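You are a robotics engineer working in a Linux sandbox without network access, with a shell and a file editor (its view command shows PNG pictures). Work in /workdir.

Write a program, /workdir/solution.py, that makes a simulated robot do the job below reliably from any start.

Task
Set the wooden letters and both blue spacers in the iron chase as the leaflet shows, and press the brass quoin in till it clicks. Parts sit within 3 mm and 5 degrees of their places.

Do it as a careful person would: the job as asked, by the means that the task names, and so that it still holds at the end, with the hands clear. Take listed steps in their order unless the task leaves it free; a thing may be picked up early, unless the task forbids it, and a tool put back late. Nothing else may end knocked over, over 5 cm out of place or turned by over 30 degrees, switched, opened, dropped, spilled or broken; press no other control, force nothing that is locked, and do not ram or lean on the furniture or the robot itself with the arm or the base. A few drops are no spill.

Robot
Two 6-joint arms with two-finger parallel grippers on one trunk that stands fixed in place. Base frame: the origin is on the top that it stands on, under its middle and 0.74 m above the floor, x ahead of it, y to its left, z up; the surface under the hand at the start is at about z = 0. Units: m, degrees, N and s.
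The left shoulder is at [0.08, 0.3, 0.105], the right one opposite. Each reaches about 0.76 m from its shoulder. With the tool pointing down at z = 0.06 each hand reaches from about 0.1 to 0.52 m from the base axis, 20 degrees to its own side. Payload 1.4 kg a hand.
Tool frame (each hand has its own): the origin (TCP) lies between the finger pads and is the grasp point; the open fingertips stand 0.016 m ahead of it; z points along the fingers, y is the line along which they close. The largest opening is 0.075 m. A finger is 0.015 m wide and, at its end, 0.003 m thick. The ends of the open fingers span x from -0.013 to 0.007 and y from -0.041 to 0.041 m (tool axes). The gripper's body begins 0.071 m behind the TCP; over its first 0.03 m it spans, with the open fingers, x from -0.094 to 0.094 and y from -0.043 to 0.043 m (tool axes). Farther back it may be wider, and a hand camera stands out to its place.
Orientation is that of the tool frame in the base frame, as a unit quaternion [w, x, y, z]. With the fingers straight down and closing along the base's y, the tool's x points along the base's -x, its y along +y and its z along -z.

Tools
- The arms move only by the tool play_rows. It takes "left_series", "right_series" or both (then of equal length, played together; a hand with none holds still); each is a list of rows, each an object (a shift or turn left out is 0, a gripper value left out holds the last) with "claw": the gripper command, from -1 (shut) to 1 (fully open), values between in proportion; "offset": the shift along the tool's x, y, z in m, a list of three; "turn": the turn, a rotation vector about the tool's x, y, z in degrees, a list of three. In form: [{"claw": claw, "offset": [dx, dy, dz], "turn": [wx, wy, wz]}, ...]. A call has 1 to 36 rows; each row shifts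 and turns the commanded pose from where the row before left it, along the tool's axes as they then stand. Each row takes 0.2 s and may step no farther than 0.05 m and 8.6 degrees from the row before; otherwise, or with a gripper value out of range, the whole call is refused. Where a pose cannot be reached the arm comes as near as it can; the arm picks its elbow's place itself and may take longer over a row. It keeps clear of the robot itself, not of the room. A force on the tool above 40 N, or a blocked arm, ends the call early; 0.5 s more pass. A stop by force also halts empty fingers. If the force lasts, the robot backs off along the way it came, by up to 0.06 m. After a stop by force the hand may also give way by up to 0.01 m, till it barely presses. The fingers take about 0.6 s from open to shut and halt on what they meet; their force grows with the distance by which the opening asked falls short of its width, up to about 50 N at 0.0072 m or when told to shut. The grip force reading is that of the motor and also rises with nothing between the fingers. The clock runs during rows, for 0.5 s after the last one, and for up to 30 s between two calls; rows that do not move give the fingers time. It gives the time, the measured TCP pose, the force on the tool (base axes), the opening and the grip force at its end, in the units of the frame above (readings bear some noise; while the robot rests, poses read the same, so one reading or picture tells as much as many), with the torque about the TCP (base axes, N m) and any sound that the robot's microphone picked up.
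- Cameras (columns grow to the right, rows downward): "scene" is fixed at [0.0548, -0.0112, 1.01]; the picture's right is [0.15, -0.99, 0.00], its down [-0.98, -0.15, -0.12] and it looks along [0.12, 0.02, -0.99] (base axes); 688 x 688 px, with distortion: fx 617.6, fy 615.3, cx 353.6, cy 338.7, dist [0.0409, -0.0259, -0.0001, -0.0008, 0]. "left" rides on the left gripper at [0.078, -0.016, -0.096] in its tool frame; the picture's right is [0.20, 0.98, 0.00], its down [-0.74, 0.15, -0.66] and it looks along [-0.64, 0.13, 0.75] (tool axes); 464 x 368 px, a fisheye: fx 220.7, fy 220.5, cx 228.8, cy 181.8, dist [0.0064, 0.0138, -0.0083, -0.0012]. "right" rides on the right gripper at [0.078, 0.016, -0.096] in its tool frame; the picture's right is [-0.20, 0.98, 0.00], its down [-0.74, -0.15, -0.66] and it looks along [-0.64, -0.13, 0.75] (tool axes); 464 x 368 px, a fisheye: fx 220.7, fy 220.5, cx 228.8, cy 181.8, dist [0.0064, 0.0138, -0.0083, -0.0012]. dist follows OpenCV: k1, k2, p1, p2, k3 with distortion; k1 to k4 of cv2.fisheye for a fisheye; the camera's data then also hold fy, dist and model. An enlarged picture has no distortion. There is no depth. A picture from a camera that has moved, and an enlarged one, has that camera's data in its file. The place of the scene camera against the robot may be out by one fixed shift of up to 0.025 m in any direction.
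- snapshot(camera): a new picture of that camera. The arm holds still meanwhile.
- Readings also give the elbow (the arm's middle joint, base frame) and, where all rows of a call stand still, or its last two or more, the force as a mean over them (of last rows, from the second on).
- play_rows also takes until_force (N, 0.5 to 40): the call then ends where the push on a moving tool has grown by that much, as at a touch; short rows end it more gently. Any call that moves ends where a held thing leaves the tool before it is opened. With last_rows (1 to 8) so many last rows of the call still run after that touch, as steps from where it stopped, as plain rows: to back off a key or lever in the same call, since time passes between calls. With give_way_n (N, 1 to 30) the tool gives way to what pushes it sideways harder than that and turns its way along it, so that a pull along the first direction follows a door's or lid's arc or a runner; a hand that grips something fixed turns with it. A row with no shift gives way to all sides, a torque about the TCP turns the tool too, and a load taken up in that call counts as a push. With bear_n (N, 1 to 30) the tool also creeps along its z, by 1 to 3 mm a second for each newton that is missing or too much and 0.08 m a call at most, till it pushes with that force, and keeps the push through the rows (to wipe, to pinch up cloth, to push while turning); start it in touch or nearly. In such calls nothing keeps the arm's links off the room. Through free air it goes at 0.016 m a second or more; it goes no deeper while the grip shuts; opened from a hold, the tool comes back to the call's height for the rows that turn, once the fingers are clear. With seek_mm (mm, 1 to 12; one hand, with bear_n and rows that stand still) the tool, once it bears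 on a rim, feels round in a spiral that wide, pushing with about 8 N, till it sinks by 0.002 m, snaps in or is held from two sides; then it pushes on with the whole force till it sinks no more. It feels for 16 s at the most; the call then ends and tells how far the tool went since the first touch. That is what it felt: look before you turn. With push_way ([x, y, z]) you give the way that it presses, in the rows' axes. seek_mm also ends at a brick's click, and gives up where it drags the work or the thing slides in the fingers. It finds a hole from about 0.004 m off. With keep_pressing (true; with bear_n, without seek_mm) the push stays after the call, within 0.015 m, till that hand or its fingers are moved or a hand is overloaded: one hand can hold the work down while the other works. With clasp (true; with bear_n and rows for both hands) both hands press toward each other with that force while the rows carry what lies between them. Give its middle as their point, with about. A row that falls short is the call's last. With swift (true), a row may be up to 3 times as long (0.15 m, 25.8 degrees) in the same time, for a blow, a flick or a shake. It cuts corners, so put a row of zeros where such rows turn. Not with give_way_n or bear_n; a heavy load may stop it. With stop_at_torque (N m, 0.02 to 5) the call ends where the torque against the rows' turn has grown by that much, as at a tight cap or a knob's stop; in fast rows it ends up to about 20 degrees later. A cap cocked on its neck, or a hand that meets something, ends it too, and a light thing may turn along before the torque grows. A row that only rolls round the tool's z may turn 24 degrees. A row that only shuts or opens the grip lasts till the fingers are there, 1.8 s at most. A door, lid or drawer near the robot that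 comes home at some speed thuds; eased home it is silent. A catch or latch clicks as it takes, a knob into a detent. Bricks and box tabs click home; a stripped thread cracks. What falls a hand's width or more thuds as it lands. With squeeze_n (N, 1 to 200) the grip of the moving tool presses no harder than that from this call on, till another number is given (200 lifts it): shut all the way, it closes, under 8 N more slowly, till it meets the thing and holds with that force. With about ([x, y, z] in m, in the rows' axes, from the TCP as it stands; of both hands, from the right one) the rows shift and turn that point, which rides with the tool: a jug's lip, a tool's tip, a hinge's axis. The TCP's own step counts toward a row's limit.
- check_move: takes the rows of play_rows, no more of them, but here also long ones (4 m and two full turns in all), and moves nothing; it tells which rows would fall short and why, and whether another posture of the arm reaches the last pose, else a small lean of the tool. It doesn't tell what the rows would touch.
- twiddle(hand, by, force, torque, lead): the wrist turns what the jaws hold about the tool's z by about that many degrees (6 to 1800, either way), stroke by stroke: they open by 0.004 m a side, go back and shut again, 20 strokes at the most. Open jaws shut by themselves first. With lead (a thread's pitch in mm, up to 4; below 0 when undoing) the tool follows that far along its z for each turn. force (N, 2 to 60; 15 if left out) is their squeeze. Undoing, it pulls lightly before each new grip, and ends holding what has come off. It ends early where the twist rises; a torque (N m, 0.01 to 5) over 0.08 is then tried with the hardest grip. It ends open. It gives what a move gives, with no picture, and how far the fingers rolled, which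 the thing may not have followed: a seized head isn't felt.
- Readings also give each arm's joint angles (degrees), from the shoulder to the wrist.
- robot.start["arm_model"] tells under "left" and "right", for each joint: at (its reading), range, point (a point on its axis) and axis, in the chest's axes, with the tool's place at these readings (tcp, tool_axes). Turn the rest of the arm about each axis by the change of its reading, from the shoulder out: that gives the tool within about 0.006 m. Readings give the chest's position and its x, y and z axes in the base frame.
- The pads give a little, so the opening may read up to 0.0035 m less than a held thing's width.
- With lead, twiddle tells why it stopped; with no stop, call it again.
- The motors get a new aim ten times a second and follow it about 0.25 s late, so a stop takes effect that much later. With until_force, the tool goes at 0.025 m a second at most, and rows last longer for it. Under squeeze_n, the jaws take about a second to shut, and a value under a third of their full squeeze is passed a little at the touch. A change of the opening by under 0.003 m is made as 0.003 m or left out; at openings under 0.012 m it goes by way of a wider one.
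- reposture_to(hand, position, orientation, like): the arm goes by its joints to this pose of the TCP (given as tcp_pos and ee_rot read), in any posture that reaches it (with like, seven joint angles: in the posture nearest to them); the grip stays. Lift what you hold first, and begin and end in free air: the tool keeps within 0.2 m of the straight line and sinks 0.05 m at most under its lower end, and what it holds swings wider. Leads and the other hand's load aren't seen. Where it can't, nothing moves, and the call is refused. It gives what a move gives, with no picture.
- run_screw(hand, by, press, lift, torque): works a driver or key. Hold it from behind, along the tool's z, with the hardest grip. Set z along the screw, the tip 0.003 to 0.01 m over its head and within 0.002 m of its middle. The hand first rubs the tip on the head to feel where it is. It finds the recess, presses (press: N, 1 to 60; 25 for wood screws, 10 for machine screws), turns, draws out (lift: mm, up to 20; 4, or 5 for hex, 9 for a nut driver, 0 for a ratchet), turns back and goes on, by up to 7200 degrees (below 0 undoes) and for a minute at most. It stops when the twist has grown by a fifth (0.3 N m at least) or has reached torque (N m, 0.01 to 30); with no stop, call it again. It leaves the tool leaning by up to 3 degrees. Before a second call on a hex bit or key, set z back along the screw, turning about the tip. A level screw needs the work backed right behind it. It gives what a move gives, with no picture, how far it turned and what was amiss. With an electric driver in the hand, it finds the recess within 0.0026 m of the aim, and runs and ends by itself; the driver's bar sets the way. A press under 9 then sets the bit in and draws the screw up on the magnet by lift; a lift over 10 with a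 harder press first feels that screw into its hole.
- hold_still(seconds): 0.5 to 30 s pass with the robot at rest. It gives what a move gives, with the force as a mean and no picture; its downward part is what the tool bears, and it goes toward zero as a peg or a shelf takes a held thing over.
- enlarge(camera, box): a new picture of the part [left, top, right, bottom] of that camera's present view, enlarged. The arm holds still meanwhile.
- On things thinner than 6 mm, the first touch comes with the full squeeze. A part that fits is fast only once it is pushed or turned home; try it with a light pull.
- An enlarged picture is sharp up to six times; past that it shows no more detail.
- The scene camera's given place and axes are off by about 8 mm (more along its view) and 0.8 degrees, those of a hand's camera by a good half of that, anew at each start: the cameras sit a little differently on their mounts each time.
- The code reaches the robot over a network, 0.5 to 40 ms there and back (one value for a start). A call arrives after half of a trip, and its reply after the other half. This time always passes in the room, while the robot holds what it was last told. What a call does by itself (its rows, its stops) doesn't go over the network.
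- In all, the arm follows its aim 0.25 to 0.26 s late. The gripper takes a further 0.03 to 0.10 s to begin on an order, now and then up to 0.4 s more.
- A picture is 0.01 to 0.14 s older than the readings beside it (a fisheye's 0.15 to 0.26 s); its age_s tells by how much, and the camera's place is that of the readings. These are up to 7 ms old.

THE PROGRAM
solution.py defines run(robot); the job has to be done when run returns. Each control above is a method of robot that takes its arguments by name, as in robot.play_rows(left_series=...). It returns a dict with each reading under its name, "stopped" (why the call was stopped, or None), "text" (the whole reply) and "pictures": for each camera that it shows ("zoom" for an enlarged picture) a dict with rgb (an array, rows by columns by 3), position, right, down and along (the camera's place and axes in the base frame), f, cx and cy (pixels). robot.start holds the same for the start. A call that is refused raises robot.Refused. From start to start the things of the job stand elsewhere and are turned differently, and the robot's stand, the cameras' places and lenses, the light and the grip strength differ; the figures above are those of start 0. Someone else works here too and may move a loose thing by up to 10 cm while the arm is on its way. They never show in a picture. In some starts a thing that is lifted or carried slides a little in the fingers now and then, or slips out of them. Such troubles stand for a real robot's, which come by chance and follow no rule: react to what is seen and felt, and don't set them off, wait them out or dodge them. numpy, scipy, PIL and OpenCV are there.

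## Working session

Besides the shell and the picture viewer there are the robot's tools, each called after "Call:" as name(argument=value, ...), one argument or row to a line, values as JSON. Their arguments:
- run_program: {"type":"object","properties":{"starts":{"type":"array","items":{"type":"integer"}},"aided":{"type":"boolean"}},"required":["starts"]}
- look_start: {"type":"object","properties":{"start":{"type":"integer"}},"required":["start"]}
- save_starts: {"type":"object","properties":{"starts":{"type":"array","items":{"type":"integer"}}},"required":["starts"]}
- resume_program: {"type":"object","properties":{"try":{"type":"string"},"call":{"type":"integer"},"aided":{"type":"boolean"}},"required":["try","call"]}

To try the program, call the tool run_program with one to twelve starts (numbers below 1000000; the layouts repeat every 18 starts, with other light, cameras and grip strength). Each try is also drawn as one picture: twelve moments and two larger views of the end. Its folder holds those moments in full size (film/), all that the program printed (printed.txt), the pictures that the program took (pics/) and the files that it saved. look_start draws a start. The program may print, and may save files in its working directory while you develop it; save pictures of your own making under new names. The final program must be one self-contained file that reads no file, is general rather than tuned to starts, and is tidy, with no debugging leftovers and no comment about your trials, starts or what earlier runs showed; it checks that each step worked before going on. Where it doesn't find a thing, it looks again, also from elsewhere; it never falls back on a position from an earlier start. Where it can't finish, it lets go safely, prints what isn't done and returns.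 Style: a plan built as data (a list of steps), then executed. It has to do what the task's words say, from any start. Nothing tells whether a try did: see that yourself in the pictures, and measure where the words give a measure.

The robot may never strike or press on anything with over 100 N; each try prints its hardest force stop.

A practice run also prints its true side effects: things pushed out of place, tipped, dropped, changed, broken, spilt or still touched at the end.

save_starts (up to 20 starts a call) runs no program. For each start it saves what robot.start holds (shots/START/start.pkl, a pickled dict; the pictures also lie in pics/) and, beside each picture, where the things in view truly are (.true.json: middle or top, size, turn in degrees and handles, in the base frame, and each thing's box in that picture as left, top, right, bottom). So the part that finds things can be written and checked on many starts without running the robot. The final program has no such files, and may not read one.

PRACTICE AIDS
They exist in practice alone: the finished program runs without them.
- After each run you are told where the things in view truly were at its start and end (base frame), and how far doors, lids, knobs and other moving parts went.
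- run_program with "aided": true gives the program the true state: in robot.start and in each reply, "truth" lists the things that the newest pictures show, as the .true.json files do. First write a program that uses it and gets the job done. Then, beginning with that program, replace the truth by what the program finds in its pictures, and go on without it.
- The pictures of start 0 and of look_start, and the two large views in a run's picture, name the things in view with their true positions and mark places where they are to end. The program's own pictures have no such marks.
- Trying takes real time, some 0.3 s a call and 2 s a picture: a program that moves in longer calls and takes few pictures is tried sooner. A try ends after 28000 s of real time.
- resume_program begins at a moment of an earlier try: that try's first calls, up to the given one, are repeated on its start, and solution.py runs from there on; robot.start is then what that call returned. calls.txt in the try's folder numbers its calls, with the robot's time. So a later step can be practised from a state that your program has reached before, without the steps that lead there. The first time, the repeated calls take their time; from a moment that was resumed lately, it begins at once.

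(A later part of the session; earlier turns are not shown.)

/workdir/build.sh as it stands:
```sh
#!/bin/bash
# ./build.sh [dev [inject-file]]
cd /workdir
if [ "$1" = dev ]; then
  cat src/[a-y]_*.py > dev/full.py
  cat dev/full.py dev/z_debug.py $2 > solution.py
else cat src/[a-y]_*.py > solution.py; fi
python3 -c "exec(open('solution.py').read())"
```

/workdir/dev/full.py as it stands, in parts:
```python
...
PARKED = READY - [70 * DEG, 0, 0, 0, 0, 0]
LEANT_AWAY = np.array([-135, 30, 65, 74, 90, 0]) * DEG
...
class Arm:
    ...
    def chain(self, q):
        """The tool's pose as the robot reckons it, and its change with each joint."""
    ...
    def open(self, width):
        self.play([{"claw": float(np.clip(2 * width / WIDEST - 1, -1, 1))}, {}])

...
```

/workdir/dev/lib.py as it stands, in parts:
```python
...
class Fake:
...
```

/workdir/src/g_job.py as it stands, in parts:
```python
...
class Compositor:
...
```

View /workdir/runs/041_start109/film.png

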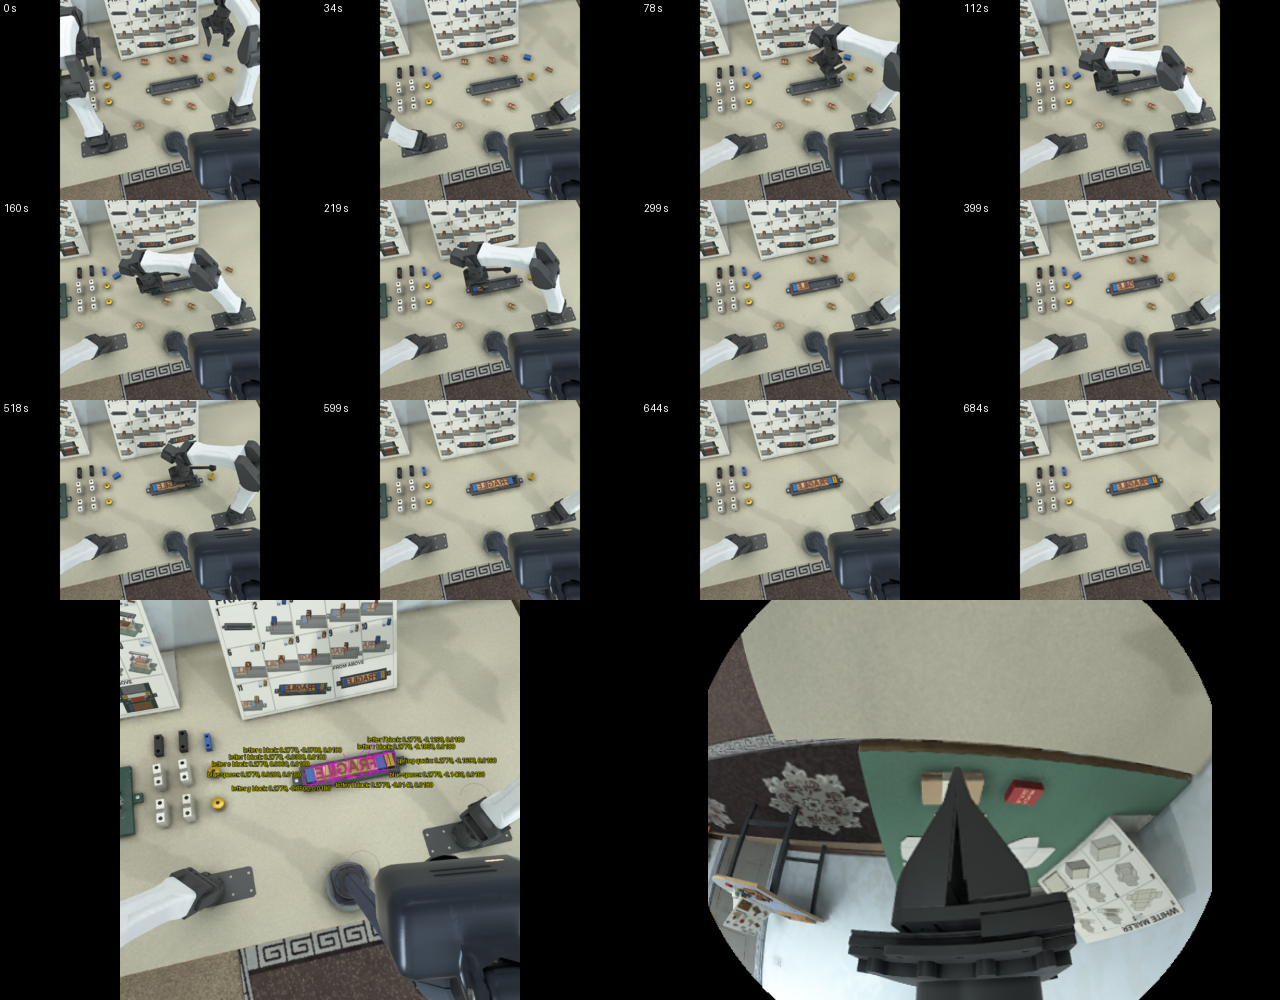

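```bash
cd /workdir && cat src/a_geometry.py src/b_shapes.py
```

```text
"""Sets FRAGILE in the iron chase, as the leaflet shows, and locks it with the quoin."""
from contextlib import suppress
from dataclasses import dataclass, replace
from functools import cache, partial
from itertools import product

import cv2
import numpy as np
from scipy.spatial.transform import Rotation

MM = 0.001
DEG = np.pi / 180
UP = np.array([0.0, 0.0, 1.0])
YAWS = np.arange(0, 360, 30) * DEG
CIRCLE = np.c_[np.cos(YAWS), np.sin(YAWS)]


# ------------------------------------------------------------------ poses

def pose(position=(0, 0, 0), turn=(0, 0, 0)):
    """A 4 x 4 pose from a position and a rotation vector or matrix."""
    turn = np.asarray(turn, float)
    T = np.eye(4)
    T[:3, :3] = turn if turn.ndim == 2 else cv2.Rodrigues(turn)[0]
    T[:3, 3] = position
    return T


def flat(x, y, yaw, z=0.0):
    return pose((x, y, z), (0, 0, yaw))


def nudge(v):
    """The pose of six numbers: a shift, then a rotation vector."""
    return pose(v[:3], v[3:6])


def inv(T):
    return pose(-T[:3, :3].T @ T[:3, 3], T[:3, :3].T)


def apply(T, points):
    return np.asarray(points, float) @ T[:3, :3].T + T[:3, 3]


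def rotvec(R):
    return Rotation.from_matrix(R[:3, :3]).as_rotvec()


def gap(A, B):
    """Shift and turn from pose A to pose B, along the axes they are given in."""
    return np.r_[B[:3, 3] - A[:3, 3], rotvec(B[:3, :3] @ A[:3, :3].T)]


def yaw_of(T):
    return np.arctan2(T[1, 0] - T[0, 1], T[0, 0] + T[1, 1])


def raised(T, height):
    return pose((0, 0, height)) @ T


def spread(*sigmas):
    return np.diag(np.square(np.hstack(sigmas)))


norm = np.linalg.norm


# ------------------------------------------------------------------ what the things look like

LIGHT, RED, WARM = range(3)                  # the colour cues that edges are sought in
LENGTH, BODY, RELIEF = 36 * MM, 20 * MM, 2.8 * MM
CHASE_HALF = np.array([120.9, 30.3]) * MM    # outside, half length and half width
WELL_HALF = np.array([108.9, 18.3]) * MM     # inside
FLOOR, RIM = 6 * MM, 15.4 * MM               # heights over the table
TIP = 16 * MM                                # fingertips ahead of the TCP

ROW = ["spacer", "E", "L", "I", "G", "A", "R", "F", "spacer", "quoin"]     # as the leaflet shows it

# Outlines of the mirrored letters in mm, x and y in turn; a second list is a hole.
GLYPHS = {
    "E": [[-8.3, 15.4, -8.3, 10.5, 4.4, 10.5, 4.4, 2.7, -7.4, 2.7, -7.4, -2.3, 4.4, -2.3,
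           4.4, -10.5, -9.1, -10.5, -9.1, -15.4, 9.1, -15.4, 9.1, 15.4]],
    "L": [[8.1, 15.4, 3.5, 15.4, 3.5, -10.5, -8.1, -10.5, -8.1, -15.4, 8.1, -15.4]],
    "I": [[-3.4, 15.4, -3.4, -15.4, 3.4, -15.4, 3.4, 15.4]],
    "G": [[-2.3, 15.4, -5.0, 14.8, -8.2, 13.0, -10.1, 10.7, -11.3, 7.8, -6.9, 6.1, -4.7, 9.2,
           -2.2, 10.4, 1.0, 10.5, 3.9, 9.1, 5.9, 6.3, 6.7, 3.5, 6.9, -1.9, 6.1, -5.7, 4.4, -8.6,
           2.0, -10.2, -1.6, -10.6, -4.3, -10.0, -7.2, -8.1, -7.2, -3.8, -1.5, -3.8, -1.5, 0.7,
           -11.9, 0.7, -11.9, -10.2, -10.1, -12.1, -6.3, -14.3, -2.8, -15.3, 1.3, -15.4,
           3.8, -14.9, 7.4, -12.9, 9.8, -9.8, 10.9, -7.3, 11.7, -3.4, 11.9, 0.3, 11.3, 6.1,
           9.1, 10.9, 7.0, 13.1, 4.4, 14.6, 1.0, 15.4]],
    "A": [[-3.1, 15.4, -12.8, -15.4, -7.5, -15.4, -5.1, -7.6, 5.1, -7.6, 7.5, -15.4,
           12.8, -15.4, 3.1, 15.4], [0.0, 10.2, 3.7, -2.6, -3.7, -2.6]],
    "R": [[-5.7, 14.5, -8.7, 11.8, -9.7, 9.1, -10.0, 6.2, -9.6, 3.1, -7.4, -0.9, -4.8, -2.6,
           -11.0, -15.4, -5.5, -15.4, -0.1, -3.7, 5.9, -3.7, 5.9, -15.4, 10.7, -15.4, 10.7, 15.4,
           -2.8, 15.4], [-4.2, 9.1, -1.4, 10.5, 5.8, 10.5, 5.8, 1.3, -1.5, 1.3, -3.4, 2.0,
                         -4.7, 3.7, -5.0, 6.5]],
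    "F": [[-7.4, 15.4, -7.4, 10.5, 3.1, 10.5, 3.1, 0.9, -7.1, 0.9, -7.1, -4.1, 3.1, -4.1,
           3.1, -15.4, 7.4, -15.4, 7.4, 15.4]],
}
WIDTHS = {"spacer": 22.0 * MM, "quoin": 20.0 * MM, "E": 21.7 * MM, "L": 19.7 * MM, "I": 11.8 * MM,
          "G": 27.2 * MM, "A": 29.4 * MM, "R": 25.2 * MM, "F": 18.3 * MM}
PLACES = [sum(WIDTHS[k] for k in ROW[:i]) + WIDTHS[kind] / 2 - WELL_HALF[0] for i, kind in enumerate(ROW)]


class Edges:
    """Points on edges. Each row: place, step along the edge, the normals of its two faces,
    the way out of the shape, a cue and that cue's contrast (inside less outside)."""

    def __init__(self, rows):
        self.rows = np.asarray(rows, float).reshape(-1, 17)
        self.at, self.step, self.face_a, self.face_b, self.out = np.split(self.rows[:, :15], 5, 1)
        self.cue, self.contrast = self.rows[:, 15].astype(int), self.rows[:, 16]
        self.painted = (self.face_a == self.face_b).all(1)

    def __len__(self):
        return len(self.rows)

    def __getitem__(self, which):
        return Edges(self.rows[which])

    def moved(self, T):
        rows = self.rows.copy()
        rows[:, :15] = (rows[:, :15].reshape(-1, 3) @ T[:3, :3].T).reshape(-1, 15)
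        rows[:, :3] += T[:3, 3]
        return Edges(rows)


def joined(edge_sets):
    return Edges(np.vstack([np.empty((0, 17))] + [e.rows for e in edge_sets]))


def line_edges(a, b, face_a, face_b, out, look, pitch):
    count = max(1, round(norm(b - a) / pitch))
    step = (b - a) / count
    return Edges([np.r_[a + (i + 0.5) * step, step, face_a, face_b, out, look] for i in range(count)])


def solid_moved(solid, T, grown=0.0):
    """A convex solid is a list of planes: outward normal, then distance."""
    normals = solid[:, :3] @ T[:3, :3].T
    return np.c_[normals, solid[:, 3] + normals @ T[:3, 3] + grown]


def distance(points, solids):
    return min(((points @ solid[:, :3].T - solid[:, 3]).max(1).min() for solid in solids), default=1.0)


@dataclass
class Shape:
    edges: Edges
    solids: list

    def moved(self, T, grown=0.0):
        return Shape(self.edges.moved(T), [solid_moved(solid, T, grown) for solid in self.solids])

    def __add__(self, other):
        return Shape(joined([self.edges, other.edges]), self.solids + other.solids)


NOTHING = Shape(joined([]), [])


def frustum(foot, head, look=(LIGHT, -0.5), pitch=2 * MM):
    """The body between two level rectangles, each given as (x from, x to, y from, y to, z)."""
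    corners = np.array([[[r[i], r[2 + j], r[4]] for i, j in np.ndindex(2, 2)] for r in (foot, head)])
    corners = corners.reshape(2, 2, 2, 3)
    planes, sets = np.zeros((3, 2, 4)), []
    for axis, side in np.ndindex(3, 2):
        a, b, c, d = corners.take(side, axis).reshape(4, 3)
        normal = np.cross(d - a, c - b)
        normal *= np.sign(normal @ (a - corners.mean((0, 1, 2)))) / norm(normal)
        planes[axis, side] = *normal, normal @ a
    for (i, j), (side_i, side_j) in product([(0, 1), (0, 2), (1, 2)], np.ndindex(2, 2)):
        face_a, face_b = planes[i, side_i, :3], planes[j, side_j, :3]
        sets.append(line_edges(*corners.take(side_j, j).take(side_i, i), face_a, face_b,
                               face_a + face_b, look, pitch))
    return Shape(joined(sets), [planes.reshape(6, 4)])


def box(low, high, *how):
    span = low[0], high[0], low[1], high[1]
    return frustum((*span, low[2]), (*span, high[2]), *how)


def column(x, y, radius, height):
    """An upright cylinder, as a solid."""
    return np.vstack([np.c_[CIRCLE, np.zeros(len(CIRCLE)), CIRCLE @ (x, y) + radius], (*UP, height)])


def paint(outline, z, look, pitch=1.5 * MM):
    """A level outline that runs anticlockwise round the paint."""
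    corners = np.c_[outline, np.full(len(outline), z)]
    return Shape(joined(line_edges(a, b, UP, UP, np.cross(b - a, UP) / norm(b - a), look, pitch)
                        for a, b in zip(corners, np.roll(corners, -1, 0))), [])


def rectangle(half_x, half_y):
    return np.array([[-1, -1], [1, -1], [1, 1], [-1, 1]]) * [half_x, half_y]


def part_shape(kind):
    """A part's frame stands in the middle of its foot; y points to the top of the letter."""
    half = np.array([WIDTHS[kind], LENGTH]) / 2 - 0.2 * MM     # the edges are rounded
    look = {"spacer": (WARM, -0.5), "quoin": (WARM, 0.4)}.get(kind, (WARM, 0.2))
    shape = box((*-half, 0), (*half, BODY), look)
    if kind == "quoin":
        shape += paint(rectangle(0.8 * MM, 16 * MM), BODY, (LIGHT, -0.4))
    for outline in GLYPHS.get(kind, []):
        shape += paint(np.reshape(outline, (-1, 2)) * MM, BODY + RELIEF, (RED, 0.3))
    return shape


def chase_shape():
    """The chase's frame stands in its middle; x runs from the first spacer to the quoin.
    The edges of its foot are left out, as they are lost in its shadow."""
    (a, b), (c, d), iron = CHASE_HALF, WELL_HALF, (LIGHT, -0.4)
    half = box((a - 5 * MM, -12 * MM, 0), (a + 22 * MM, 12 * MM, 5.2 * MM), iron)
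    half += paint(CIRCLE * 4.4 * MM + [a + 12 * MM, 0], 8.2 * MM, (LIGHT, 0.4))     # the head of its bolt
    half.solids += box((-a, d, 0), (a, b, RIM)).solids + box((c, -b, 0), (a, b, RIM)).solids
    shape = (half + half.moved(flat(0, 0, np.pi))
             + Shape(box((-a, -b, 0), (a, b, RIM), iron, 3 * MM).edges, box((-a, -b, 0), (a, b, FLOOR)).solids)
             + paint(rectangle(a, b), RIM, (WARM, -0.12), 6 * MM)
             + paint(rectangle(c + 1.2 * MM, d + 1.2 * MM), RIM, (LIGHT, -0.15), 4 * MM))
    return Shape(shape.edges[shape.edges.at[:, 2] > 5 * MM], shape.solids)


# Cuts through one finger of the shut gripper, in the tool frame: x from, x to, y from, y to, z.
FINGER_CUTS = np.array([[-4.7, 7.0, -0.3, 2.8, 16.0], [-29.9, 6.9, 1.0, 7.5, -10.6],
                        [-47.1, 7.4, 2.0, 16.1, -32.0], [-70.0, 8.0, 2.0, 32.0, -71.0]]) * MM


def finger_shape(side):
    cuts = FINGER_CUTS * [1, 1, side, side, 1]
    shape = sum((frustum(a, b, pitch=1.3 * MM) for a, b in zip(cuts, cuts[1:])), NOTHING)
    edges = shape.edges
    lengthwise = (edges.step[:, 2] != 0) & (edges.at[:, 2] > cuts[2, 4])
    return Shape(edges[lengthwise | (edges.at[:, 2] > TIP - 0.1 * MM)], shape.solids)


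SHAPES = {kind: part_shape(kind) for kind in WIDTHS} | {"chase": chase_shape()}
FINGERS = {side: finger_shape(side) for side in (1, -1)}
ONE_WAY = set(GLYPHS) - {"I"}                # these don't look the same after half a turn
HOUSING = box((-0.094, -0.06, -0.17), (0.012, 0.06, -0.066))


def gripper_shape(opening):
    """The fingers, and the housing as a thing that hides others."""
    return sum((finger.moved(pose((0, side * opening / 2, 0))) for side, finger in FINGERS.items()),
               Shape(NOTHING.edges, HOUSING.solids))


def finger_points():
    cuts = [[np.interp(-z, -FINGER_CUTS[:, 4], column) for column in FINGER_CUTS.T]
            for z in TIP - np.r_[0:40:3, 55, 70] * MM]
    return np.array([(x, y, z) for x0, x1, y0, y1, z in cuts for y in (y0, y1)
                     for x in np.linspace(x0, x1, 2 + int((x1 - x0) / (4 * MM)))])


FINGER_POINTS = finger_points()
BODY_CUTS = [(-0.094, -0.05, 0.05, -0.048), (-0.094, 0.01, 0.05, -0.071),   # x from, x to, half width, z
             (0.01, 0.094, 0.03, -0.092), (0.01, 0.103, 0.035, -0.108), (-0.115, 0.112, 0.04, -0.125),
             (-0.115, 0.04, 0.04, -0.17), (-0.05, 0.05, 0.05, -0.27)]
BODY_POINTS = np.array([(x, y, z) for x0, x1, half, z in BODY_CUTS
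                        for x in np.linspace(x0, x1, 7) for y in np.linspace(-half, half, 7)])


def gripper_points(opening):
    """Points all over the gripper, to check what it would touch."""
    finger = FINGER_POINTS + (0, opening / 2, 0)
    return np.vstack([finger, finger * (1, -1, 1), BODY_POINTS])


@dataclass(eq=False)
class Part:
    kind: str
    pose: np.ndarray
    match: float = 1.0      # how well its edges and its paint fitted the pictures it was last seen in
    paint: float = 0.0

    @property
    def shape(self):
        return SHAPES[self.kind].moved(self.pose)

    @property
    def size(self):
        return np.array([WIDTHS[self.kind], LENGTH, BODY])

    @property
    def centre(self):
        return apply(self.pose, (0, 0, BODY / 2))

    @property
    def corners(self):
        top = BODY + RELIEF * (self.kind in GLYPHS)
        return apply(self.pose, [(*xy, z) for xy in rectangle(*self.size[:2] / 2) for z in (0, top)])

    @property
    def upright(self):
        return self.pose[2, 2] > 0.99

    def turned(self, turn):
        """The part turned about its centre by a rotation vector along its own axes."""
        centre = pose((0, 0, BODY / 2))
        return Part(self.kind, self.pose @ centre @ pose(turn=turn) @ inv(centre))

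    def squared(self, axis):
        """The part turned by as little as sets two of its faces square to the axis."""
        nearest = max(self.pose[:3, :3].T, key=lambda own: abs(own @ axis))
        turn = Rotation.align_vectors([axis * np.sign(nearest @ axis)], [nearest])[0].as_rotvec()
        return self.turned(turn @ self.pose[:3, :3])

    def set_on(self, x, y, z=0.0):
        """The part with its centre over a place and its lowest corner at that height."""
        shift = np.r_[(x, y) - self.centre[:2], z - self.corners[:, 2].min()]
        return Part(self.kind, pose(shift) @ self.pose)


@cache
def rests(kind):
    """The ways a part can lie: upright, on a side, on an end, on the other side and end, and face down."""
    turns = np.array([(0, 0, 0), (0, 90, 0), (90, 0, 0), (0, -90, 0), (-90, 0, 0), (180, 0, 0)]) * DEG
    return [Part(kind, np.eye(4)).turned(turn).set_on(0, 0) for turn in turns]
```

```bash
cd /workdir && cat src/f_plan.py; python3 - <<'EOF'
exec(open('/workdir/dev/lib.py').read())
job=Compositor(Fake(0))
for a in job.arms: print(a.side,a.chain(PARKED)[0][:3,3],a.chain(LEANT_AWAY)[0][:3,3])
EOF
```

```text
# ------------------------------------------------------------------ choosing grips

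DOWN = pose(turn=np.diag([-1.0, 1.0, -1.0]))
DEPTH = 8.5 * MM                                    # how far the fingers reach down a part's sides
PAD = np.array([-3 * MM, 0, TIP - DEPTH])           # this point of the fingers meets the middle of a part's top
TIP_CORNERS = np.array([[x, 0, TIP] for x in FINGER_CUTS[0, :2]])
WRIST = np.array([-0.044, 0, -0.165])               # in the tool frame
GAP = 5 * MM                                        # a part comes down this far from the row
ROLL_COST = 20                                      # of each quarter turn that a part is from upright

# Families of grips: the point of the fingers that is aimed at the part, then the hand's leans and skews
# in degrees, and its shifts and added depths in mm. The gripper's housing limits the lean to its side.
PLAIN = PAD, (0, 12, -12, 24, -24), (0,), (0, 4, -4), (0, -3)
ROLLING = TIP_CORNERS.mean(0), (38, -52), (0,), (0, 4, -4), (0, -3, 4)
CRAMPED = PAD, (0, 12, -12, 24, -24, 36, -36, -48), (0, 15, -15, 30, -30), (8, -8), (0, -3)


def short_of(value, wanted):
    """A cost that is 0 where there is as much as wanted, and 1 where there is nothing."""
    return max(1 - value / wanted, 0) ** 2


def rolls_left(rest):
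    return round(1 - rest.pose[2, 2])


@dataclass
class Grip:
    tool: np.ndarray        # the tool's pose in the part's frame
    axis: int               # of the part, along which the fingers close
    width: float            # of the part along that axis
    span: float             # and as the fingers meet it, which is more if they come askew
    opening: float
    cost: float

    def suits(self, rest):
        """Whether the hand stays over the table while the part lies so."""
        tool = rest.pose @ self.tool
        return tool[2, 2] < -0.6 and apply(tool, gripper_points(self.opening))[:, 2].min() > 1.5 * MM


def grips(rest, *families):
    """Grips from above on a part that lies so, plainest first."""
    found, middle = [], rest.corners.mean(0)
    top = rest.centre[2] + np.abs(rest.pose[2, :3]) @ rest.size / 2
    axes = np.flatnonzero(np.abs(rest.pose[2, :3]) < 0.5)
    for (point, *choices), axis, sign in product(families, axes, (1, -1)):
        x, y, _ = sign * rest.pose[:3, axis]
        for lean, skew, shift, deeper, spare in product(*choices, (6, 3)):
            tool = flat(*middle[:2], np.arctan2(-x, y) + skew * DEG) @ pose((shift * MM, 0, 0)) @ DOWN
            tool = tool @ pose(turn=(0, lean * DEG, 0)) @ pose(-point)
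            tool = raised(tool, top - DEPTH - deeper * MM - apply(tool, TIP_CORNERS)[:, 2].min())
            width, span = np.ptp(rest.corners @ np.c_[rest.pose[:3, axis], tool[:3, 1]], axis=0)
            cost = (lean / 16) ** 2 + (skew / 8) ** 2 + (shift / 4.2) ** 4 + 0.6 * max(-deeper, 0) + 0.2 * (6 - spare)
            found.append(Grip(inv(rest.pose) @ tool, axis, width, span, span + 2 * spare * MM, cost))
    return sorted(found, key=lambda grip: grip.cost)


@cache
def seating_grips(kind):
    """In the chase the fingers close across the rails; in the quoin's tight place they must not stand out."""
    return [grip for grip in grips(rests(kind)[0], PLAIN) if grip.axis == 1][:4 if kind == "quoin" else None]


@cache
def ways_on(rest):
    """How a part may lie after its next move, with the grips for that: rolled towards upright, or as it does."""
    rolling = [grip for grip in grips(rest, ROLLING) if grip.suits(rest)] if rolls_left(rest) else []
    ways = [(after, [grip for grip in rolling if grip.suits(after)])
            for after in rests(rest.kind) if rolls_left(after) == rolls_left(rest) - 1]
    return [way for way in ways if way[1]] + [(rest, grips(rest, PLAIN, CRAMPED))]


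@dataclass
class Move:
    """One arm takes a part with a grip and sets it down at the goal."""
    cost: float
    arm: Arm = None
    part: Part = None
    grip: Grip = None
    goal: np.ndarray = None
    into_chase: bool = False


class Planner:
    def __init__(self, bench, arms):
        self.bench, self.arms = bench, arms
        self.failed = []        # (arm, tool pose) of what came to nothing
        self.stops = []         # the stages at which parts were put down on the table

    def stage(self, part):
        """How far the job has got when the part lies so. To come to the same stage again gains nothing."""
        return len(self.bench.row), part.kind, rolls_left(part)

    # where a hand can be

    def clear_of_robot(self, arm, tool, points):
        """How far the hand's points stay from the arms' stands and the post, and the arm from the post."""
        to_robot, shoulder = inv(nudge(arm.errors[:6])), arm.points[0, :2]
        reach = apply(to_robot @ tool, WRIST)[:2] - shoulder
        nearest = shoulder + reach * np.clip(-shoulder @ reach / (reach @ reach), 0, 1)
        return distance(apply(to_robot, points), POST + self.arms[0].stand + self.arms[1].stand), norm(nearest) - 0.05

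    def room(self, points, part=None):
        """How far the points stay from the table, the chase and all parts but this one."""
        low = points[points[:, 2] < 0.06]
        near = [t for t in self.bench.parts if t is not part and (norm(low - t.centre, axis=1) < 0.035).any()]
        solids = [solid_moved(solid, t.pose) for t in (self.bench.chase, *near) for solid in SHAPES[t.kind].solids]
        return min(distance(points, solids), points[:, 2].min())

    def strain(self, arm, tool, opening, part=None):
        """What it costs to have the hand there, for the part: infinite where it can't be, small with room."""
        points = apply(tool, gripper_points(opening))
        room = self.room(points, part)
        (clutter, leaflet), (own, past_post) = self.bench.leeway(points), self.clear_of_robot(arm, tool, points)
        if min(room, leaflet, own, past_post) < 0.3 * MM:
            return np.inf
        q, reached = arm.solve(tool)
        if not reached:
            return np.inf
        reach, body = norm(tool[:2, 3] - arm.points[0, :2]), self.room(apply(tool, BODY_POINTS), part)
        blind = self.room(apply(tool, np.linspace(arm.mount[:3, 3], PAD, 12)[:-2]), part) < 2 * MM
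        tried = sum(a is arm and norm(gap(T, tool) * WEIGHTS) < 0.018 for a, T in self.failed)
        return (4 * short_of(room, 4 * MM) + 6 * short_of(body, 12 * MM) + 25 * blind
                + 3 * short_of(clutter, 10 * MM) + 25 * short_of(clutter, 2 * MM)
                + 8 * short_of(leaflet, 0.025) + 30 * short_of(own, 0.03) + 8 * short_of(past_post, 0.05)
                + 4 * tried ** 2 + 3 * short_of(np.abs(q - arm.limits).min(), 6 * DEG)
                + 8 * short_of(reach - 0.12, 0.1) + 10 * short_of(q[2], 65 * DEG) + 60 * short_of(q[2], 30 * DEG))

    def best_pose(self, tools, opening, part=None):
        """The arm and the one of these tool poses that cost least, near poses first; None if all are barred."""
        costs = [(self.strain(arm, tool, opening, part) + 4 * norm(tool[:2, 3] - arm.points[0, :2]), arm, tool)
                 for arm, tool in product(self.arms, tools)]
        cost, arm, tool = min(costs, key=lambda option: option[0])
        return (arm, tool) if cost < np.inf else None

    def route(self, arm, q):
        """Joints to pass on the way to q. The arm folds in at either end as far as it must to stay clear."""
        outline = arm.outline

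        def room(q):
            tool = arm.tool_at(q)
            points = apply(tool, outline)
            own, past_post = self.clear_of_robot(arm, tool, points)
            return np.array([self.bench.leeway(points)[1], own, past_post, points[:, 2].min() - 0.015])

        wanted, options = np.minimum(0.9 * np.minimum(room(arm.links), room(q)), 0.03), []
        for folds in product((0, 0.5, 1), repeat=2):
            stops = [end + fold * (READY - end) * [0, 1, 1, 1, 1, 0]
                     for end, fold in zip((arm.links, q), folds) if fold]
            path = np.vstack([np.linspace(a, b, 13)[1:] for a, b in zip([arm.links, *stops], [*stops, q])])
            lacking = np.maximum(wanted - np.min(list(map(room, path)), 0), 0)
            options.append((lacking @ (3, 1, 1, 1) + 0.03 * arm.falls_short(path) + 1e-4 * sum(folds), stops))
            if not options[-1][0]:
                break
        return min(options, key=lambda option: option[0])[1]

    # where a part can go

    def spots(self, part, count=14):
        """Free places on the table, as (cost, x, y): roomy, near the part and well apart."""
        bench, top = self.bench, self.bench.top
        taken = top.covered([other for other in bench.loose if other is not part], 0) | ~top.seen
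        taken |= top.outline(bench.chase.shape.edges.at)
        room = np.min([bench.to_clutter, bench.to_leaflet - 0.02, distance_to(taken)], 0)
        reach = np.max([norm(GRID - arm.points[0, :2], axis=2) for arm in self.arms], 0)
        cost = (3 * np.maximum(1 - room / 0.06, 0) + 2 * norm(GRID - part.centre[:2], axis=2)
                + 10 * np.maximum(reach - 0.42, 0))
        cost[(room < 0.03) | (GRID[..., 0] < 0.08) | (GRID[..., 0] > 0.42)] = np.inf
        spots = []
        while len(spots) < count and np.isfinite(cost.min()):
            xy = GRID.reshape(-1, 2)[cost.argmin()]
            spots.append((cost.min(), *xy))
            cost[norm(GRID - xy, axis=2) < 0.04] = np.inf
        return spots

    def stopovers(self, part, rest, seats):
        """Poses on the table, as (cost, pose), from which the part, lying so, can go on:
        to one of the seats if it stands upright, and else a roll further."""
        next_grips = seating_grips(part.kind)[:2] if rest.upright else ways_on(rest)[0][1][:4]
        delay = ROLL_COST * rolls_left(rest) + 8 * self.stops.count(self.stage(rest))
        ways, found = [], []
        for arm, grip in product(self.arms, next_grips):
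            costs = [self.strain(arm, seat @ grip.tool, grip.opening, part) for seat in seats if rest.upright]
            ways.append((min(costs, default=0), arm, grip))
        for (extra, x, y), yaw in product(self.spots(part), YAWS):
            T = flat(x, y, yaw) @ rest.pose
            cost = min((cost + self.strain(arm, T @ grip.tool, grip.opening, part)
                        for cost, arm, grip in ways if cost < np.inf), default=np.inf)
            if cost < np.inf:
                found.append((delay + extra + 2 * cost, T))
        return sorted(found, key=lambda goal: goal[0])

    def refuge(self, arm):
        """The tool pose in which an arm can best put down what it holds: as it hangs, or else straight down."""
        part, options = Part(arm.held.kind, arm.tool @ arm.held.pose), []
        turns = (0, pose(turn=arm.tool[:3, :3])), (5, DOWN)
        for (extra, x, y), yaw, (cost, turn) in product(self.spots(part), YAWS, turns):
            tool = flat(x, y, yaw) @ turn
            tool = raised(tool, MM - apply(tool, arm.outline)[:, 2].min())
            cost += extra + apply(tool, arm.held.corners)[:, 2].min() / MM
            options.append((cost + self.strain(arm, tool, arm.opening + 12 * MM), tool))
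        cost, tool = min(options, key=lambda option: option[0], default=(np.inf, None))
        if cost == np.inf:
            raise Trouble(f"there is no room to put the {part.kind} down")
        return tool

    # what to do next

    def best_move(self, part, grips, goals, best):
        """The cheapest move to one of the goals, given as (cost, pose) cheapest first, if it beats the best."""
        for grip, arm in product(grips, self.arms):
            if not goals or grip.cost + goals[0][0] >= best.cost:
                break
            cost = grip.cost + self.strain(arm, part.pose @ grip.tool, grip.opening, part)
            for extra, goal in goals:
                if cost + extra >= best.cost:
                    break
                total = cost + extra + self.strain(arm, goal @ grip.tool, grip.opening, part)
                if total < best.cost:
                    best = Move(total, arm, part, grip, goal)
        return best

    def to_table(self, parts, seats, best):
        """The cheapest move of one of the parts to a stopover, if it beats the best."""
        for part in parts:
            rest = max(rests(part.kind), key=lambda rest: rest.pose[2, :3] @ part.pose[2, :3])
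            for after, options in ways_on(rest):
                if ROLL_COST * rolls_left(after) < best.cost:
                    best = self.best_move(part, options, self.stopovers(part, after, seats), best)
        return best

    def next_move(self):
        """What lies on the chase goes first. The next part of the row goes straight in if an arm can do
        that well, and else to a stopover. If it can't be gripped, a neighbour makes room."""
        bench, kind = self.bench, ROW[len(self.bench.row)]
        x = bench.row_end() + WIDTHS[kind] / 2 + GAP
        seats = [raised(seat, 3 * MM) for seat in bench.seats(kind, x)]
        parts = list(filter(bench.on_chase, bench.loose))
        if [part.kind for part in parts] not in ([], [kind]):
            seats = []
        parts = parts or [part for part in bench.loose if part.kind == kind]
        if not parts:
            raise Trouble(f"the {kind} was not found")
        direct = Move(np.inf)
        for part in parts:
            direct = self.best_move(part, seating_grips(kind), [(0, seat) for seat in seats if part.upright], direct)
        best = self.to_table(parts, seats, Move(direct.cost - 2))
        if direct.arm and not best.arm:
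            return replace(direct, goal=raised(direct.goal, -3 * MM), into_chase=True)
        if not best.arm:
            near = [other for other, part in product(bench.loose, parts) if 0 < norm(other.centre - part.centre) < 0.06]
            best = self.to_table(near, [], best)
        if not best.arm:
            raise Trouble(f"no grip was found on the {parts[0].kind}")
        return best
left [0.16 0.58 0.15] [-0.23  0.59  0.13]
right [ 0.16 -0.58  0.15] [-0.23 -0.59  0.13]
```

View /workdir/runs/041_start90/film.png

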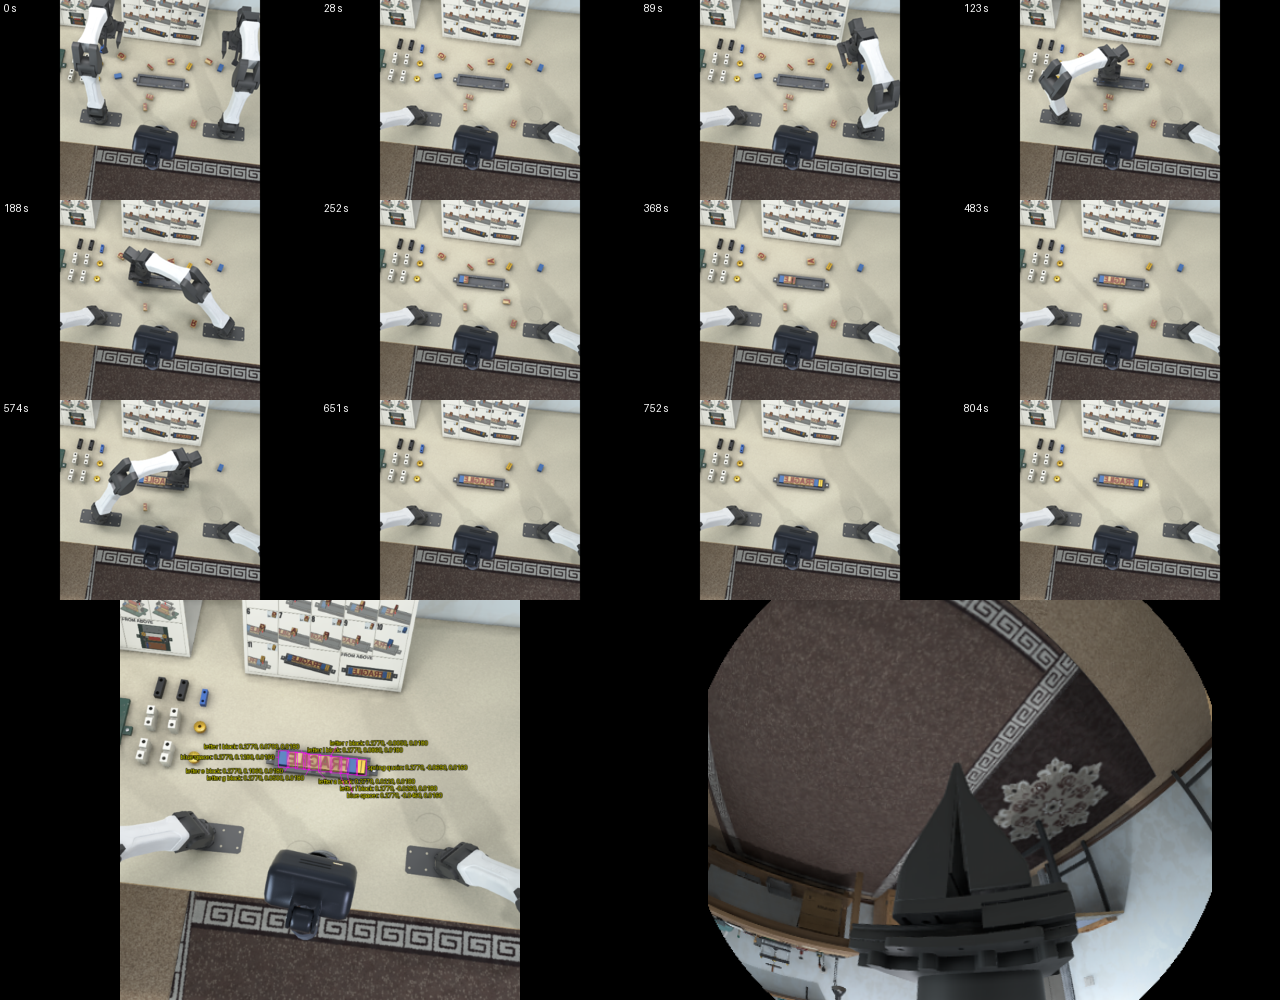

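```bash
cd /workdir && ./build.sh && cp -r src /tmp/src_v6 && wc -l solution.py && awk 'length>120' solution.py | wc -l; (python3 -m pyflakes solution.py || true) 2>&1 | head; grep -nE "truth|open\(['\"]|pickle|DBG|import " solution.py; python3 - <<'EOF'
import ast,re
src=open('/workdir/solution.py').read();t=ast.parse(src)
names=set()
for n in ast.walk(t):
    if isinstance(n,(ast.FunctionDef,ast.ClassDef)):names.add(n.name)
    if isinstance(n,ast.Name) and isinstance(n.ctx,ast.Store):names.add(n.id)
    if isinstance(n,ast.Attribute) and isinstance(n.ctx,ast.Store):names.add(n.attr)
print('used once:',[n for n in names if len(re.findall(r'\b'+n+r'\b',src))<2])
EOF
md5sum solution.py
```

```text
1750 solution.py
0
python3.13: No module named pyflakes
2:from contextlib import suppress
3:from dataclasses import dataclass, replace
4:from functools import cache, partial
5:from itertools import product
7:import cv2
8:import numpy as np
9:from scipy.spatial.transform import Rotation
used once: ['__getitem__', '__add__', '__len__', 'run']
1987960d8649c64b635d397a532fe374  solution.py
```

Call:
run_program(
  starts=[1000,1001,1002,1003,1004,1005],
  aided=false,
)

```text
start 1000: the program ran to its end; ended at 704 s after 519 calls; force stops 0; side effects: none; picture: runs/042_start1000/film.png
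truly, at the start (base frame, m): blue spacer middle [0.312, 0.128, 0.01], turned -25.0 degrees; letter e block middle [0.109, -0.062, 0.012], turned -56.0 degrees; letter l block middle [0.374, -0.214, 0.012], turned -173.0 degrees; letter i block middle [0.216, -0.201, 0.012], turned 148.0 degrees; letter g block middle [0.374, 0.215, 0.012], turned -51.0 degrees; letter a block middle [0.177, 0.15, 0.012], turned 10.0 degrees; letter r block middle [0.354, -0.071, 0.012], turned 154.0 degrees; letter f block middle [0.176, -0.081, 0.012], turned -155.0 degrees; blue spacer middle [0.282, -0.025, 0.01], turned 109.0 degrees; spring quoin middle [0.165, -0.201, 0.01], turned -134.0 degrees; paper fence middle [0.377, 0.31, 0.008], turned -90.0 degrees; bearing cap middle [0.392, 0.37, 0.008], turned -93.0 degrees; thumb nut middle [0.292, 0.305, 0.008], turned -90.0 degrees; bearing block middle [0.298, 0.37, 0.018], turned -88.0 degrees; bearing cap middle [0.392, 0.43, 0.008], turned -93.0 degrees; bearing block middle [0.298, 0.43, 0.018], turned -88.0 degrees
truly, at the end (base frame, m): blue spacer middle [0.227, 0.078, 0.016], turned -90.0 degrees; letter e block middle [0.227, 0.056, 0.018], turned -90.0 degrees; letter l block middle [0.227, 0.036, 0.018], turned -90.0 degrees; letter i block middle [0.227, 0.02, 0.018], turned 90.0 degrees; letter g block middle [0.227, 0.0, 0.018], turned -90.0 degrees; letter a block middle [0.227, -0.028, 0.018], turned -90.0 degrees; letter r block middle [0.227, -0.055, 0.018], turned -90.0 degrees; letter f block middle [0.227, -0.076, 0.018], turned -91.0 degrees; blue spacer middle [0.227, -0.096, 0.016], turned 89.0 degrees; spring quoin middle [0.227, -0.119, 0.016], turned -91.0 degrees; bearing block middle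 [0.206, 0.37, 0.018], turned -92.0 degrees; bearing block middle [0.298, 0.37, 0.018], turned -88.0 degrees; thumb nut middle [0.207, 0.305, 0.008], turned -90.0 degrees; thumb nut middle [0.292, 0.305, 0.008], turned -90.0 degrees; bearing cap middle [0.392, 0.37, 0.008], turned -93.0 degrees; paper fence middle [0.377, 0.31, 0.008], turned -90.0 degrees
Done.

start 1001: the program ran to its end; ended at 684 s after 506 calls; force stops 0; side effects: none; picture: runs/042_start1001/film.png
truly, at the start (base frame, m): blue spacer middle [0.185, 0.051, 0.01], turned 34.0 degrees; letter e block middle [0.203, 0.117, 0.012], turned 74.0 degrees; letter l block middle [0.141, -0.189, 0.012], turned -159.0 degrees; letter i block middle [0.421, 0.094, 0.012], turned -134.0 degrees; letter g block middle [0.366, 0.128, 0.012], turned -21.0 degrees; letter a block middle [0.226, -0.191, 0.012], turned 160.0 degrees; letter r block middle [0.149, -0.081, 0.012], turned 34.0 degrees; letter f block middle [0.378, 0.226, 0.012], turned -173.0 degrees; blue spacer middle [0.312, -0.212, 0.01], turned 157.0 degrees; spring quoin middle [0.288, -0.367, 0.01], turned -46.0 degrees; paper fence middle [0.427, 0.31, 0.008], turned -90.0 degrees; thumb nut middle [0.342, 0.305, 0.008], turned -90.0 degrees; bearing block middle [0.348, 0.37, 0.018], turned -88.0 degrees; bearing cap middle [0.442, 0.37, 0.008], turned -93.0 degrees; bearing block middle [0.348, 0.43, 0.018], turned -88.0 degrees; thumb nut middle [0.257, 0.305, 0.008], turned -90.0 degrees
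truly, at the end (base frame, m): blue spacer middle [0.277, 0.078, 0.016], turned -90.0 degrees; letter e block middle [0.277, 0.056, 0.018], turned -90.0 degrees; letter l block middle [0.277, 0.036, 0.018], turned -90.0 degrees; letter i block middle [0.277, 0.02, 0.018], turned -90.0 degrees; letter g block middle [0.277, 0.0, 0.018], turned -90.0 degrees; letter a block middle [0.277, -0.028, 0.018], turned -90.0 degrees; letter r block middle [0.277, -0.055, 0.018], turned -90.0 degrees; letter f block middle [0.277, -0.076, 0.018], turned -90.0 degrees; blue spacer middle [0.277, -0.096, 0.016], turned -90.0 degrees; spring quoin middle [0.277, -0.119, 0.016], turned 90.0 degrees; bearing block middle [0.256, 0.43, 0.018], turned -92.0 degrees; bearing block middle [0.256, 0.37, 0.018], turned -92.0 degrees; bearing block middle [0.348, 0.43, 0.018], turned -88.0 degrees; bearing block middle [0.348, 0.37, 0.018], turned -88.0 degrees; thumb nut middle [0.257, 0.305, 0.008], turned -90.0 degrees; bearing cap middle [0.442, 0.43, 0.008], turned -93.0 degrees
Done.

start 1002: the program ran to its end; ended at 706 s after 556 calls; force stops 0; side effects: none; picture: runs/042_start1002/film.png
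truly, at the start (base frame, m): blue spacer middle [0.311, 0.173, 0.01], turned 34.0 degrees; letter e block middle [0.298, 0.028, 0.012], turned 117.0 degrees; letter l block middle [0.132, -0.049, 0.012], turned -42.0 degrees; letter i block middle [0.173, -0.187, 0.012], turned -16.0 degrees; letter g block middle [0.39, 0.216, 0.012], turned 75.0 degrees; letter a block middle [0.276, 0.337, 0.012], turned -30.0 degrees; letter r block middle [0.375, 0.07, 0.012], turned -176.0 degrees; letter f block middle [0.279, 0.276, 0.012], turned -37.0 degrees; blue spacer middle [0.321, -0.173, 0.01], turned -157.0 degrees; spring quoin middle [0.334, -0.052, 0.01], turned 74.0 degrees; paper fence middle [0.377, 0.41, 0.008], turned -90.0 degrees; thumb nut middle [0.292, 0.405, 0.008], turned -90.0 degrees; bearing cap middle [0.392, 0.47, 0.008], turned -93.0 degrees; bearing block middle [0.298, 0.47, 0.018], turned -88.0 degrees; leaflet middle [0.559, 0.119, 0.133], turned -97.0 degrees; thumb nut middle [0.207, 0.405, 0.008], turned -90.0 degrees
truly, at the end (base frame, m): blue spacer middle [0.227, 0.178, 0.016], turned -90.0 degrees; letter e block middle [0.227, 0.156, 0.018], turned -90.0 degrees; letter l block middle [0.227, 0.136, 0.018], turned -90.0 degrees; letter i block middle [0.227, 0.12, 0.018], turned 90.0 degrees; letter g block middle [0.227, 0.1, 0.018], turned -90.0 degrees; letter a block middle [0.227, 0.072, 0.018], turned -90.0 degrees; letter r block middle [0.227, 0.045, 0.018], turned -90.0 degrees; letter f block middle [0.227, 0.024, 0.018], turned -90.0 degrees; blue spacer middle [0.227, 0.004, 0.016], turned -90.0 degrees; spring quoin middle [0.227, -0.019, 0.016], turned 90.0 degrees; bearing block middle [0.206, 0.53, 0.018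], turned -92.0 degrees; bearing block middle [0.206, 0.47, 0.018], turned -92.0 degrees; bearing block middle [0.298, 0.53, 0.018], turned -88.0 degrees; bearing block middle [0.298, 0.47, 0.018], turned -88.0 degrees; thumb nut middle [0.207, 0.405, 0.008], turned -90.0 degrees; thumb nut middle [0.292, 0.405, 0.008], turned -90.0 degrees
Done.

start 1003: the program ran to its end; ended at 683 s after 489 calls; force stops 0; side effects: none; picture: runs/042_start1003/film.png
truly, at the start (base frame, m): blue spacer middle [0.193, 0.041, 0.01], turned 143.0 degrees; letter e block middle [0.467, 0.09, 0.012], turned -20.0 degrees; letter l block middle [0.212, -0.171, 0.012], turned 3.0 degrees; letter i block middle [0.212, -0.011, 0.012], turned 114.0 degrees; letter g block middle [0.455, 0.241, 0.012], turned -27.0 degrees; letter a block middle [0.138, 0.198, 0.012], turned 105.0 degrees; letter r block middle [0.417, -0.026, 0.012], turned 68.0 degrees; letter f block middle [0.337, 0.141, 0.012], turned 174.0 degrees; blue spacer middle [0.254, -0.208, 0.01], turned 15.0 degrees; spring quoin middle [0.363, 0.047, 0.01], turned 78.0 degrees; paper fence middle [0.427, 0.46, 0.008], turned -90.0 degrees; thumb nut middle [0.342, 0.455, 0.008], turned -90.0 degrees; thumb nut middle [0.257, 0.455, 0.008], turned -90.0 degrees; bearing block middle [0.348, 0.52, 0.018], turned -88.0 degrees; bearing cap middle [0.442, 0.52, 0.008], turned -93.0 degrees; leaflet middle [0.613, 0.124, 0.133], turned -92.0 degrees
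truly, at the end (base frame, m): blue spacer middle [0.277, 0.228, 0.016], turned -90.0 degrees; letter e block middle [0.277, 0.206, 0.018], turned -90.0 degrees; letter l block middle [0.277, 0.186, 0.018], turned -90.0 degrees; letter i block middle [0.277, 0.17, 0.018], turned 90.0 degrees; letter g block middle [0.277, 0.15, 0.018], turned -90.0 degrees; letter a block middle [0.277, 0.122, 0.018], turned -90.0 degrees; letter r block middle [0.277, 0.095, 0.018], turned -90.0 degrees; letter f block middle [0.277, 0.074, 0.018], turned -90.0 degrees; blue spacer middle [0.277, 0.054, 0.016], turned 90.0 degrees; spring quoin middle [0.277, 0.031, 0.016], turned 90.0 degrees; thumb nut middle [0.257, 0.455, 0.008], turned -90.0 degrees; thumb nut middle [0.342, 0.455, 0.008], turned -90.0 degrees; bearing cap middle [0.442, 0.52, 0.008], turned -93.0 degrees; paper fence middle [0.427, 0.46, 0.008], turned -90.0 degrees
set the G in place 5: the G is not where it was
Done.

start 1004: the program ran to its end; ended at 627 s after 484 calls; force stops 0; side effects: none; picture: runs/042_start1004/film.png
truly, at the start (base frame, m): blue spacer middle [0.411, 0.003, 0.01], turned -53.0 degrees; letter e block middle [0.417, 0.321, 0.012], turned 46.0 degrees; letter l block middle [0.338, -0.225, 0.012], turned 152.0 degrees; letter i block middle [0.057, -0.094, 0.012], turned -2.0 degrees; letter g block middle [0.43, 0.243, 0.012], turned 55.0 degrees; letter a block middle [0.308, 0.266, 0.012], turned -119.0 degrees; letter r block middle [0.251, -0.121, 0.012], turned -131.0 degrees; letter f block middle [0.172, 0.339, 0.012], turned 74.0 degrees; blue spacer middle [0.347, -0.142, 0.01], turned -61.0 degrees; spring quoin middle [0.153,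 0.061, 0.01], turned 154.0 degrees; paper fence middle [0.427, 0.41, 0.008], turned -90.0 degrees; thumb nut middle [0.342, 0.405, 0.008], turned -90.0 degrees; bearing block middle [0.348, 0.47, 0.018], turned -88.0 degrees; thumb nut middle [0.257, 0.405, 0.008], turned -90.0 degrees; bearing cap middle [0.442, 0.47, 0.008], turned -93.0 degrees; bearing block middle [0.256, 0.47, 0.018], turned -92.0 degrees
truly, at the end (base frame, m): blue spacer middle [0.277, 0.178, 0.016], turned -90.0 degrees; letter e block middle [0.277, 0.156, 0.018], turned -90.0 degrees; letter l block middle [0.277, 0.136, 0.018], turned -90.0 degrees; letter i block middle [0.277, 0.12, 0.018], turned -90.0 degrees; letter g block middle [0.277, 0.1, 0.018], turned -90.0 degrees; letter a block middle [0.277, 0.072, 0.018], turned -90.0 degrees; letter r block middle [0.277, 0.045, 0.018], turned -90.0 degrees; letter f block middle [0.277, 0.024, 0.018], turned -90.0 degrees; blue spacer middle [0.277, 0.004, 0.016], turned -90.0 degrees; spring quoin middle [0.277, -0.019, 0.016], turned 91.0 degrees; bearing block middle [0.256, 0.53, 0.018], turned -92.0 degrees; bearing block middle [0.256, 0.47, 0.018], turned -92.0 degrees; bearing block middle [0.348, 0.53, 0.018], turned -88.0 degrees; thumb nut middle [0.257, 0.405, 0.008], turned -90.0 degrees; bearing block middle [0.348, 0.47, 0.018], turned -88.0 degrees; thumb nut middle [0.342, 0.405, 0.008], turned -90.0 degrees
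set the R in place 7: the R is not where it was
Done.

start 1005: the program ran to its end; ended at 702 s after 523 calls; force stops 0; side effects: none; picture: runs/042_start1005/film.png
truly, at the start (base frame, m): blue spacer middle [0.113, 0.165, 0.01], turned -111.0 degrees; letter e block middle [0.183, 0.025, 0.012], turned -86.0 degrees; letter l block middle [0.378, -0.138, 0.012], turned 58.0 degrees; letter i block middle [0.366, 0.061, 0.012], turned 87.0 degrees; letter g block middle [0.217, 0.212, 0.012], turned 31.0 degrees; letter a block middle [0.408, 0.245, 0.012], turned -111.0 degrees; letter r block middle [0.422, 0.034, 0.012], turned -124.0 degrees; letter f block middle [0.352, 0.005, 0.012], turned -120.0 degrees; blue spacer middle [0.206, -0.106, 0.01], turned 56.0 degrees; spring quoin middle [0.261, -0.195, 0.01], turned 161.0 degrees; paper fence middle [0.427, 0.36, 0.008], turned -90.0 degrees; thumb nut middle [0.342, 0.355, 0.008], turned -90.0 degrees; bearing block middle [0.348, 0.42, 0.018], turned -88.0 degrees; bearing cap middle [0.442, 0.42, 0.008], turned -93.0 degrees; thumb nut middle [0.257, 0.355, 0.008], turned -90.0 degrees; bearing block middle [0.256, 0.42, 0.018], turned -92.0 degrees
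truly, at the end (base frame, m): blue spacer middle [0.277, -0.046, 0.016], turned -90.0 degrees; letter e block middle [0.277, 0.106, 0.018], turned -90.0 degrees; letter l block middle [0.277, 0.086, 0.018], turned -90.0 degrees; letter i block middle [0.277, 0.07, 0.018], turned 90.0 degrees; letter g block middle [0.277, 0.05, 0.018], turned -90.0 degrees; letter a block middle [0.277, 0.022, 0.018], turned -90.0 degrees; letter r block middle [0.277, -0.005, 0.018], turned -90.0 degrees; letter f block middle [0.277, -0.026, 0.018], turned -90.0 degrees; blue spacer middle [0.277, 0.128, 0.016], turned 90.0 degrees; spring quoin middle [0.277, -0.069, 0.016], turned -91.0 degrees; bearing block middle [0.256, 0.48, 0.018], turned -92.0 degrees; bearing block middle [0.256, 0.42, 0.018], turned -92.0 degrees; bearing block middle [0.348, 0.48, 0.018], turned -88.0 degrees; bearing block middle [0.348, 0.42, 0.018], turned -88.0 degrees; thumb nut middle [0.257, 0.355, 0.008], turned -90.0 degrees; thumb nut middle [0.342, 0.355, 0.008], turned -90.0 degrees
set the L in place 3: the L is not where it was
Done.
```

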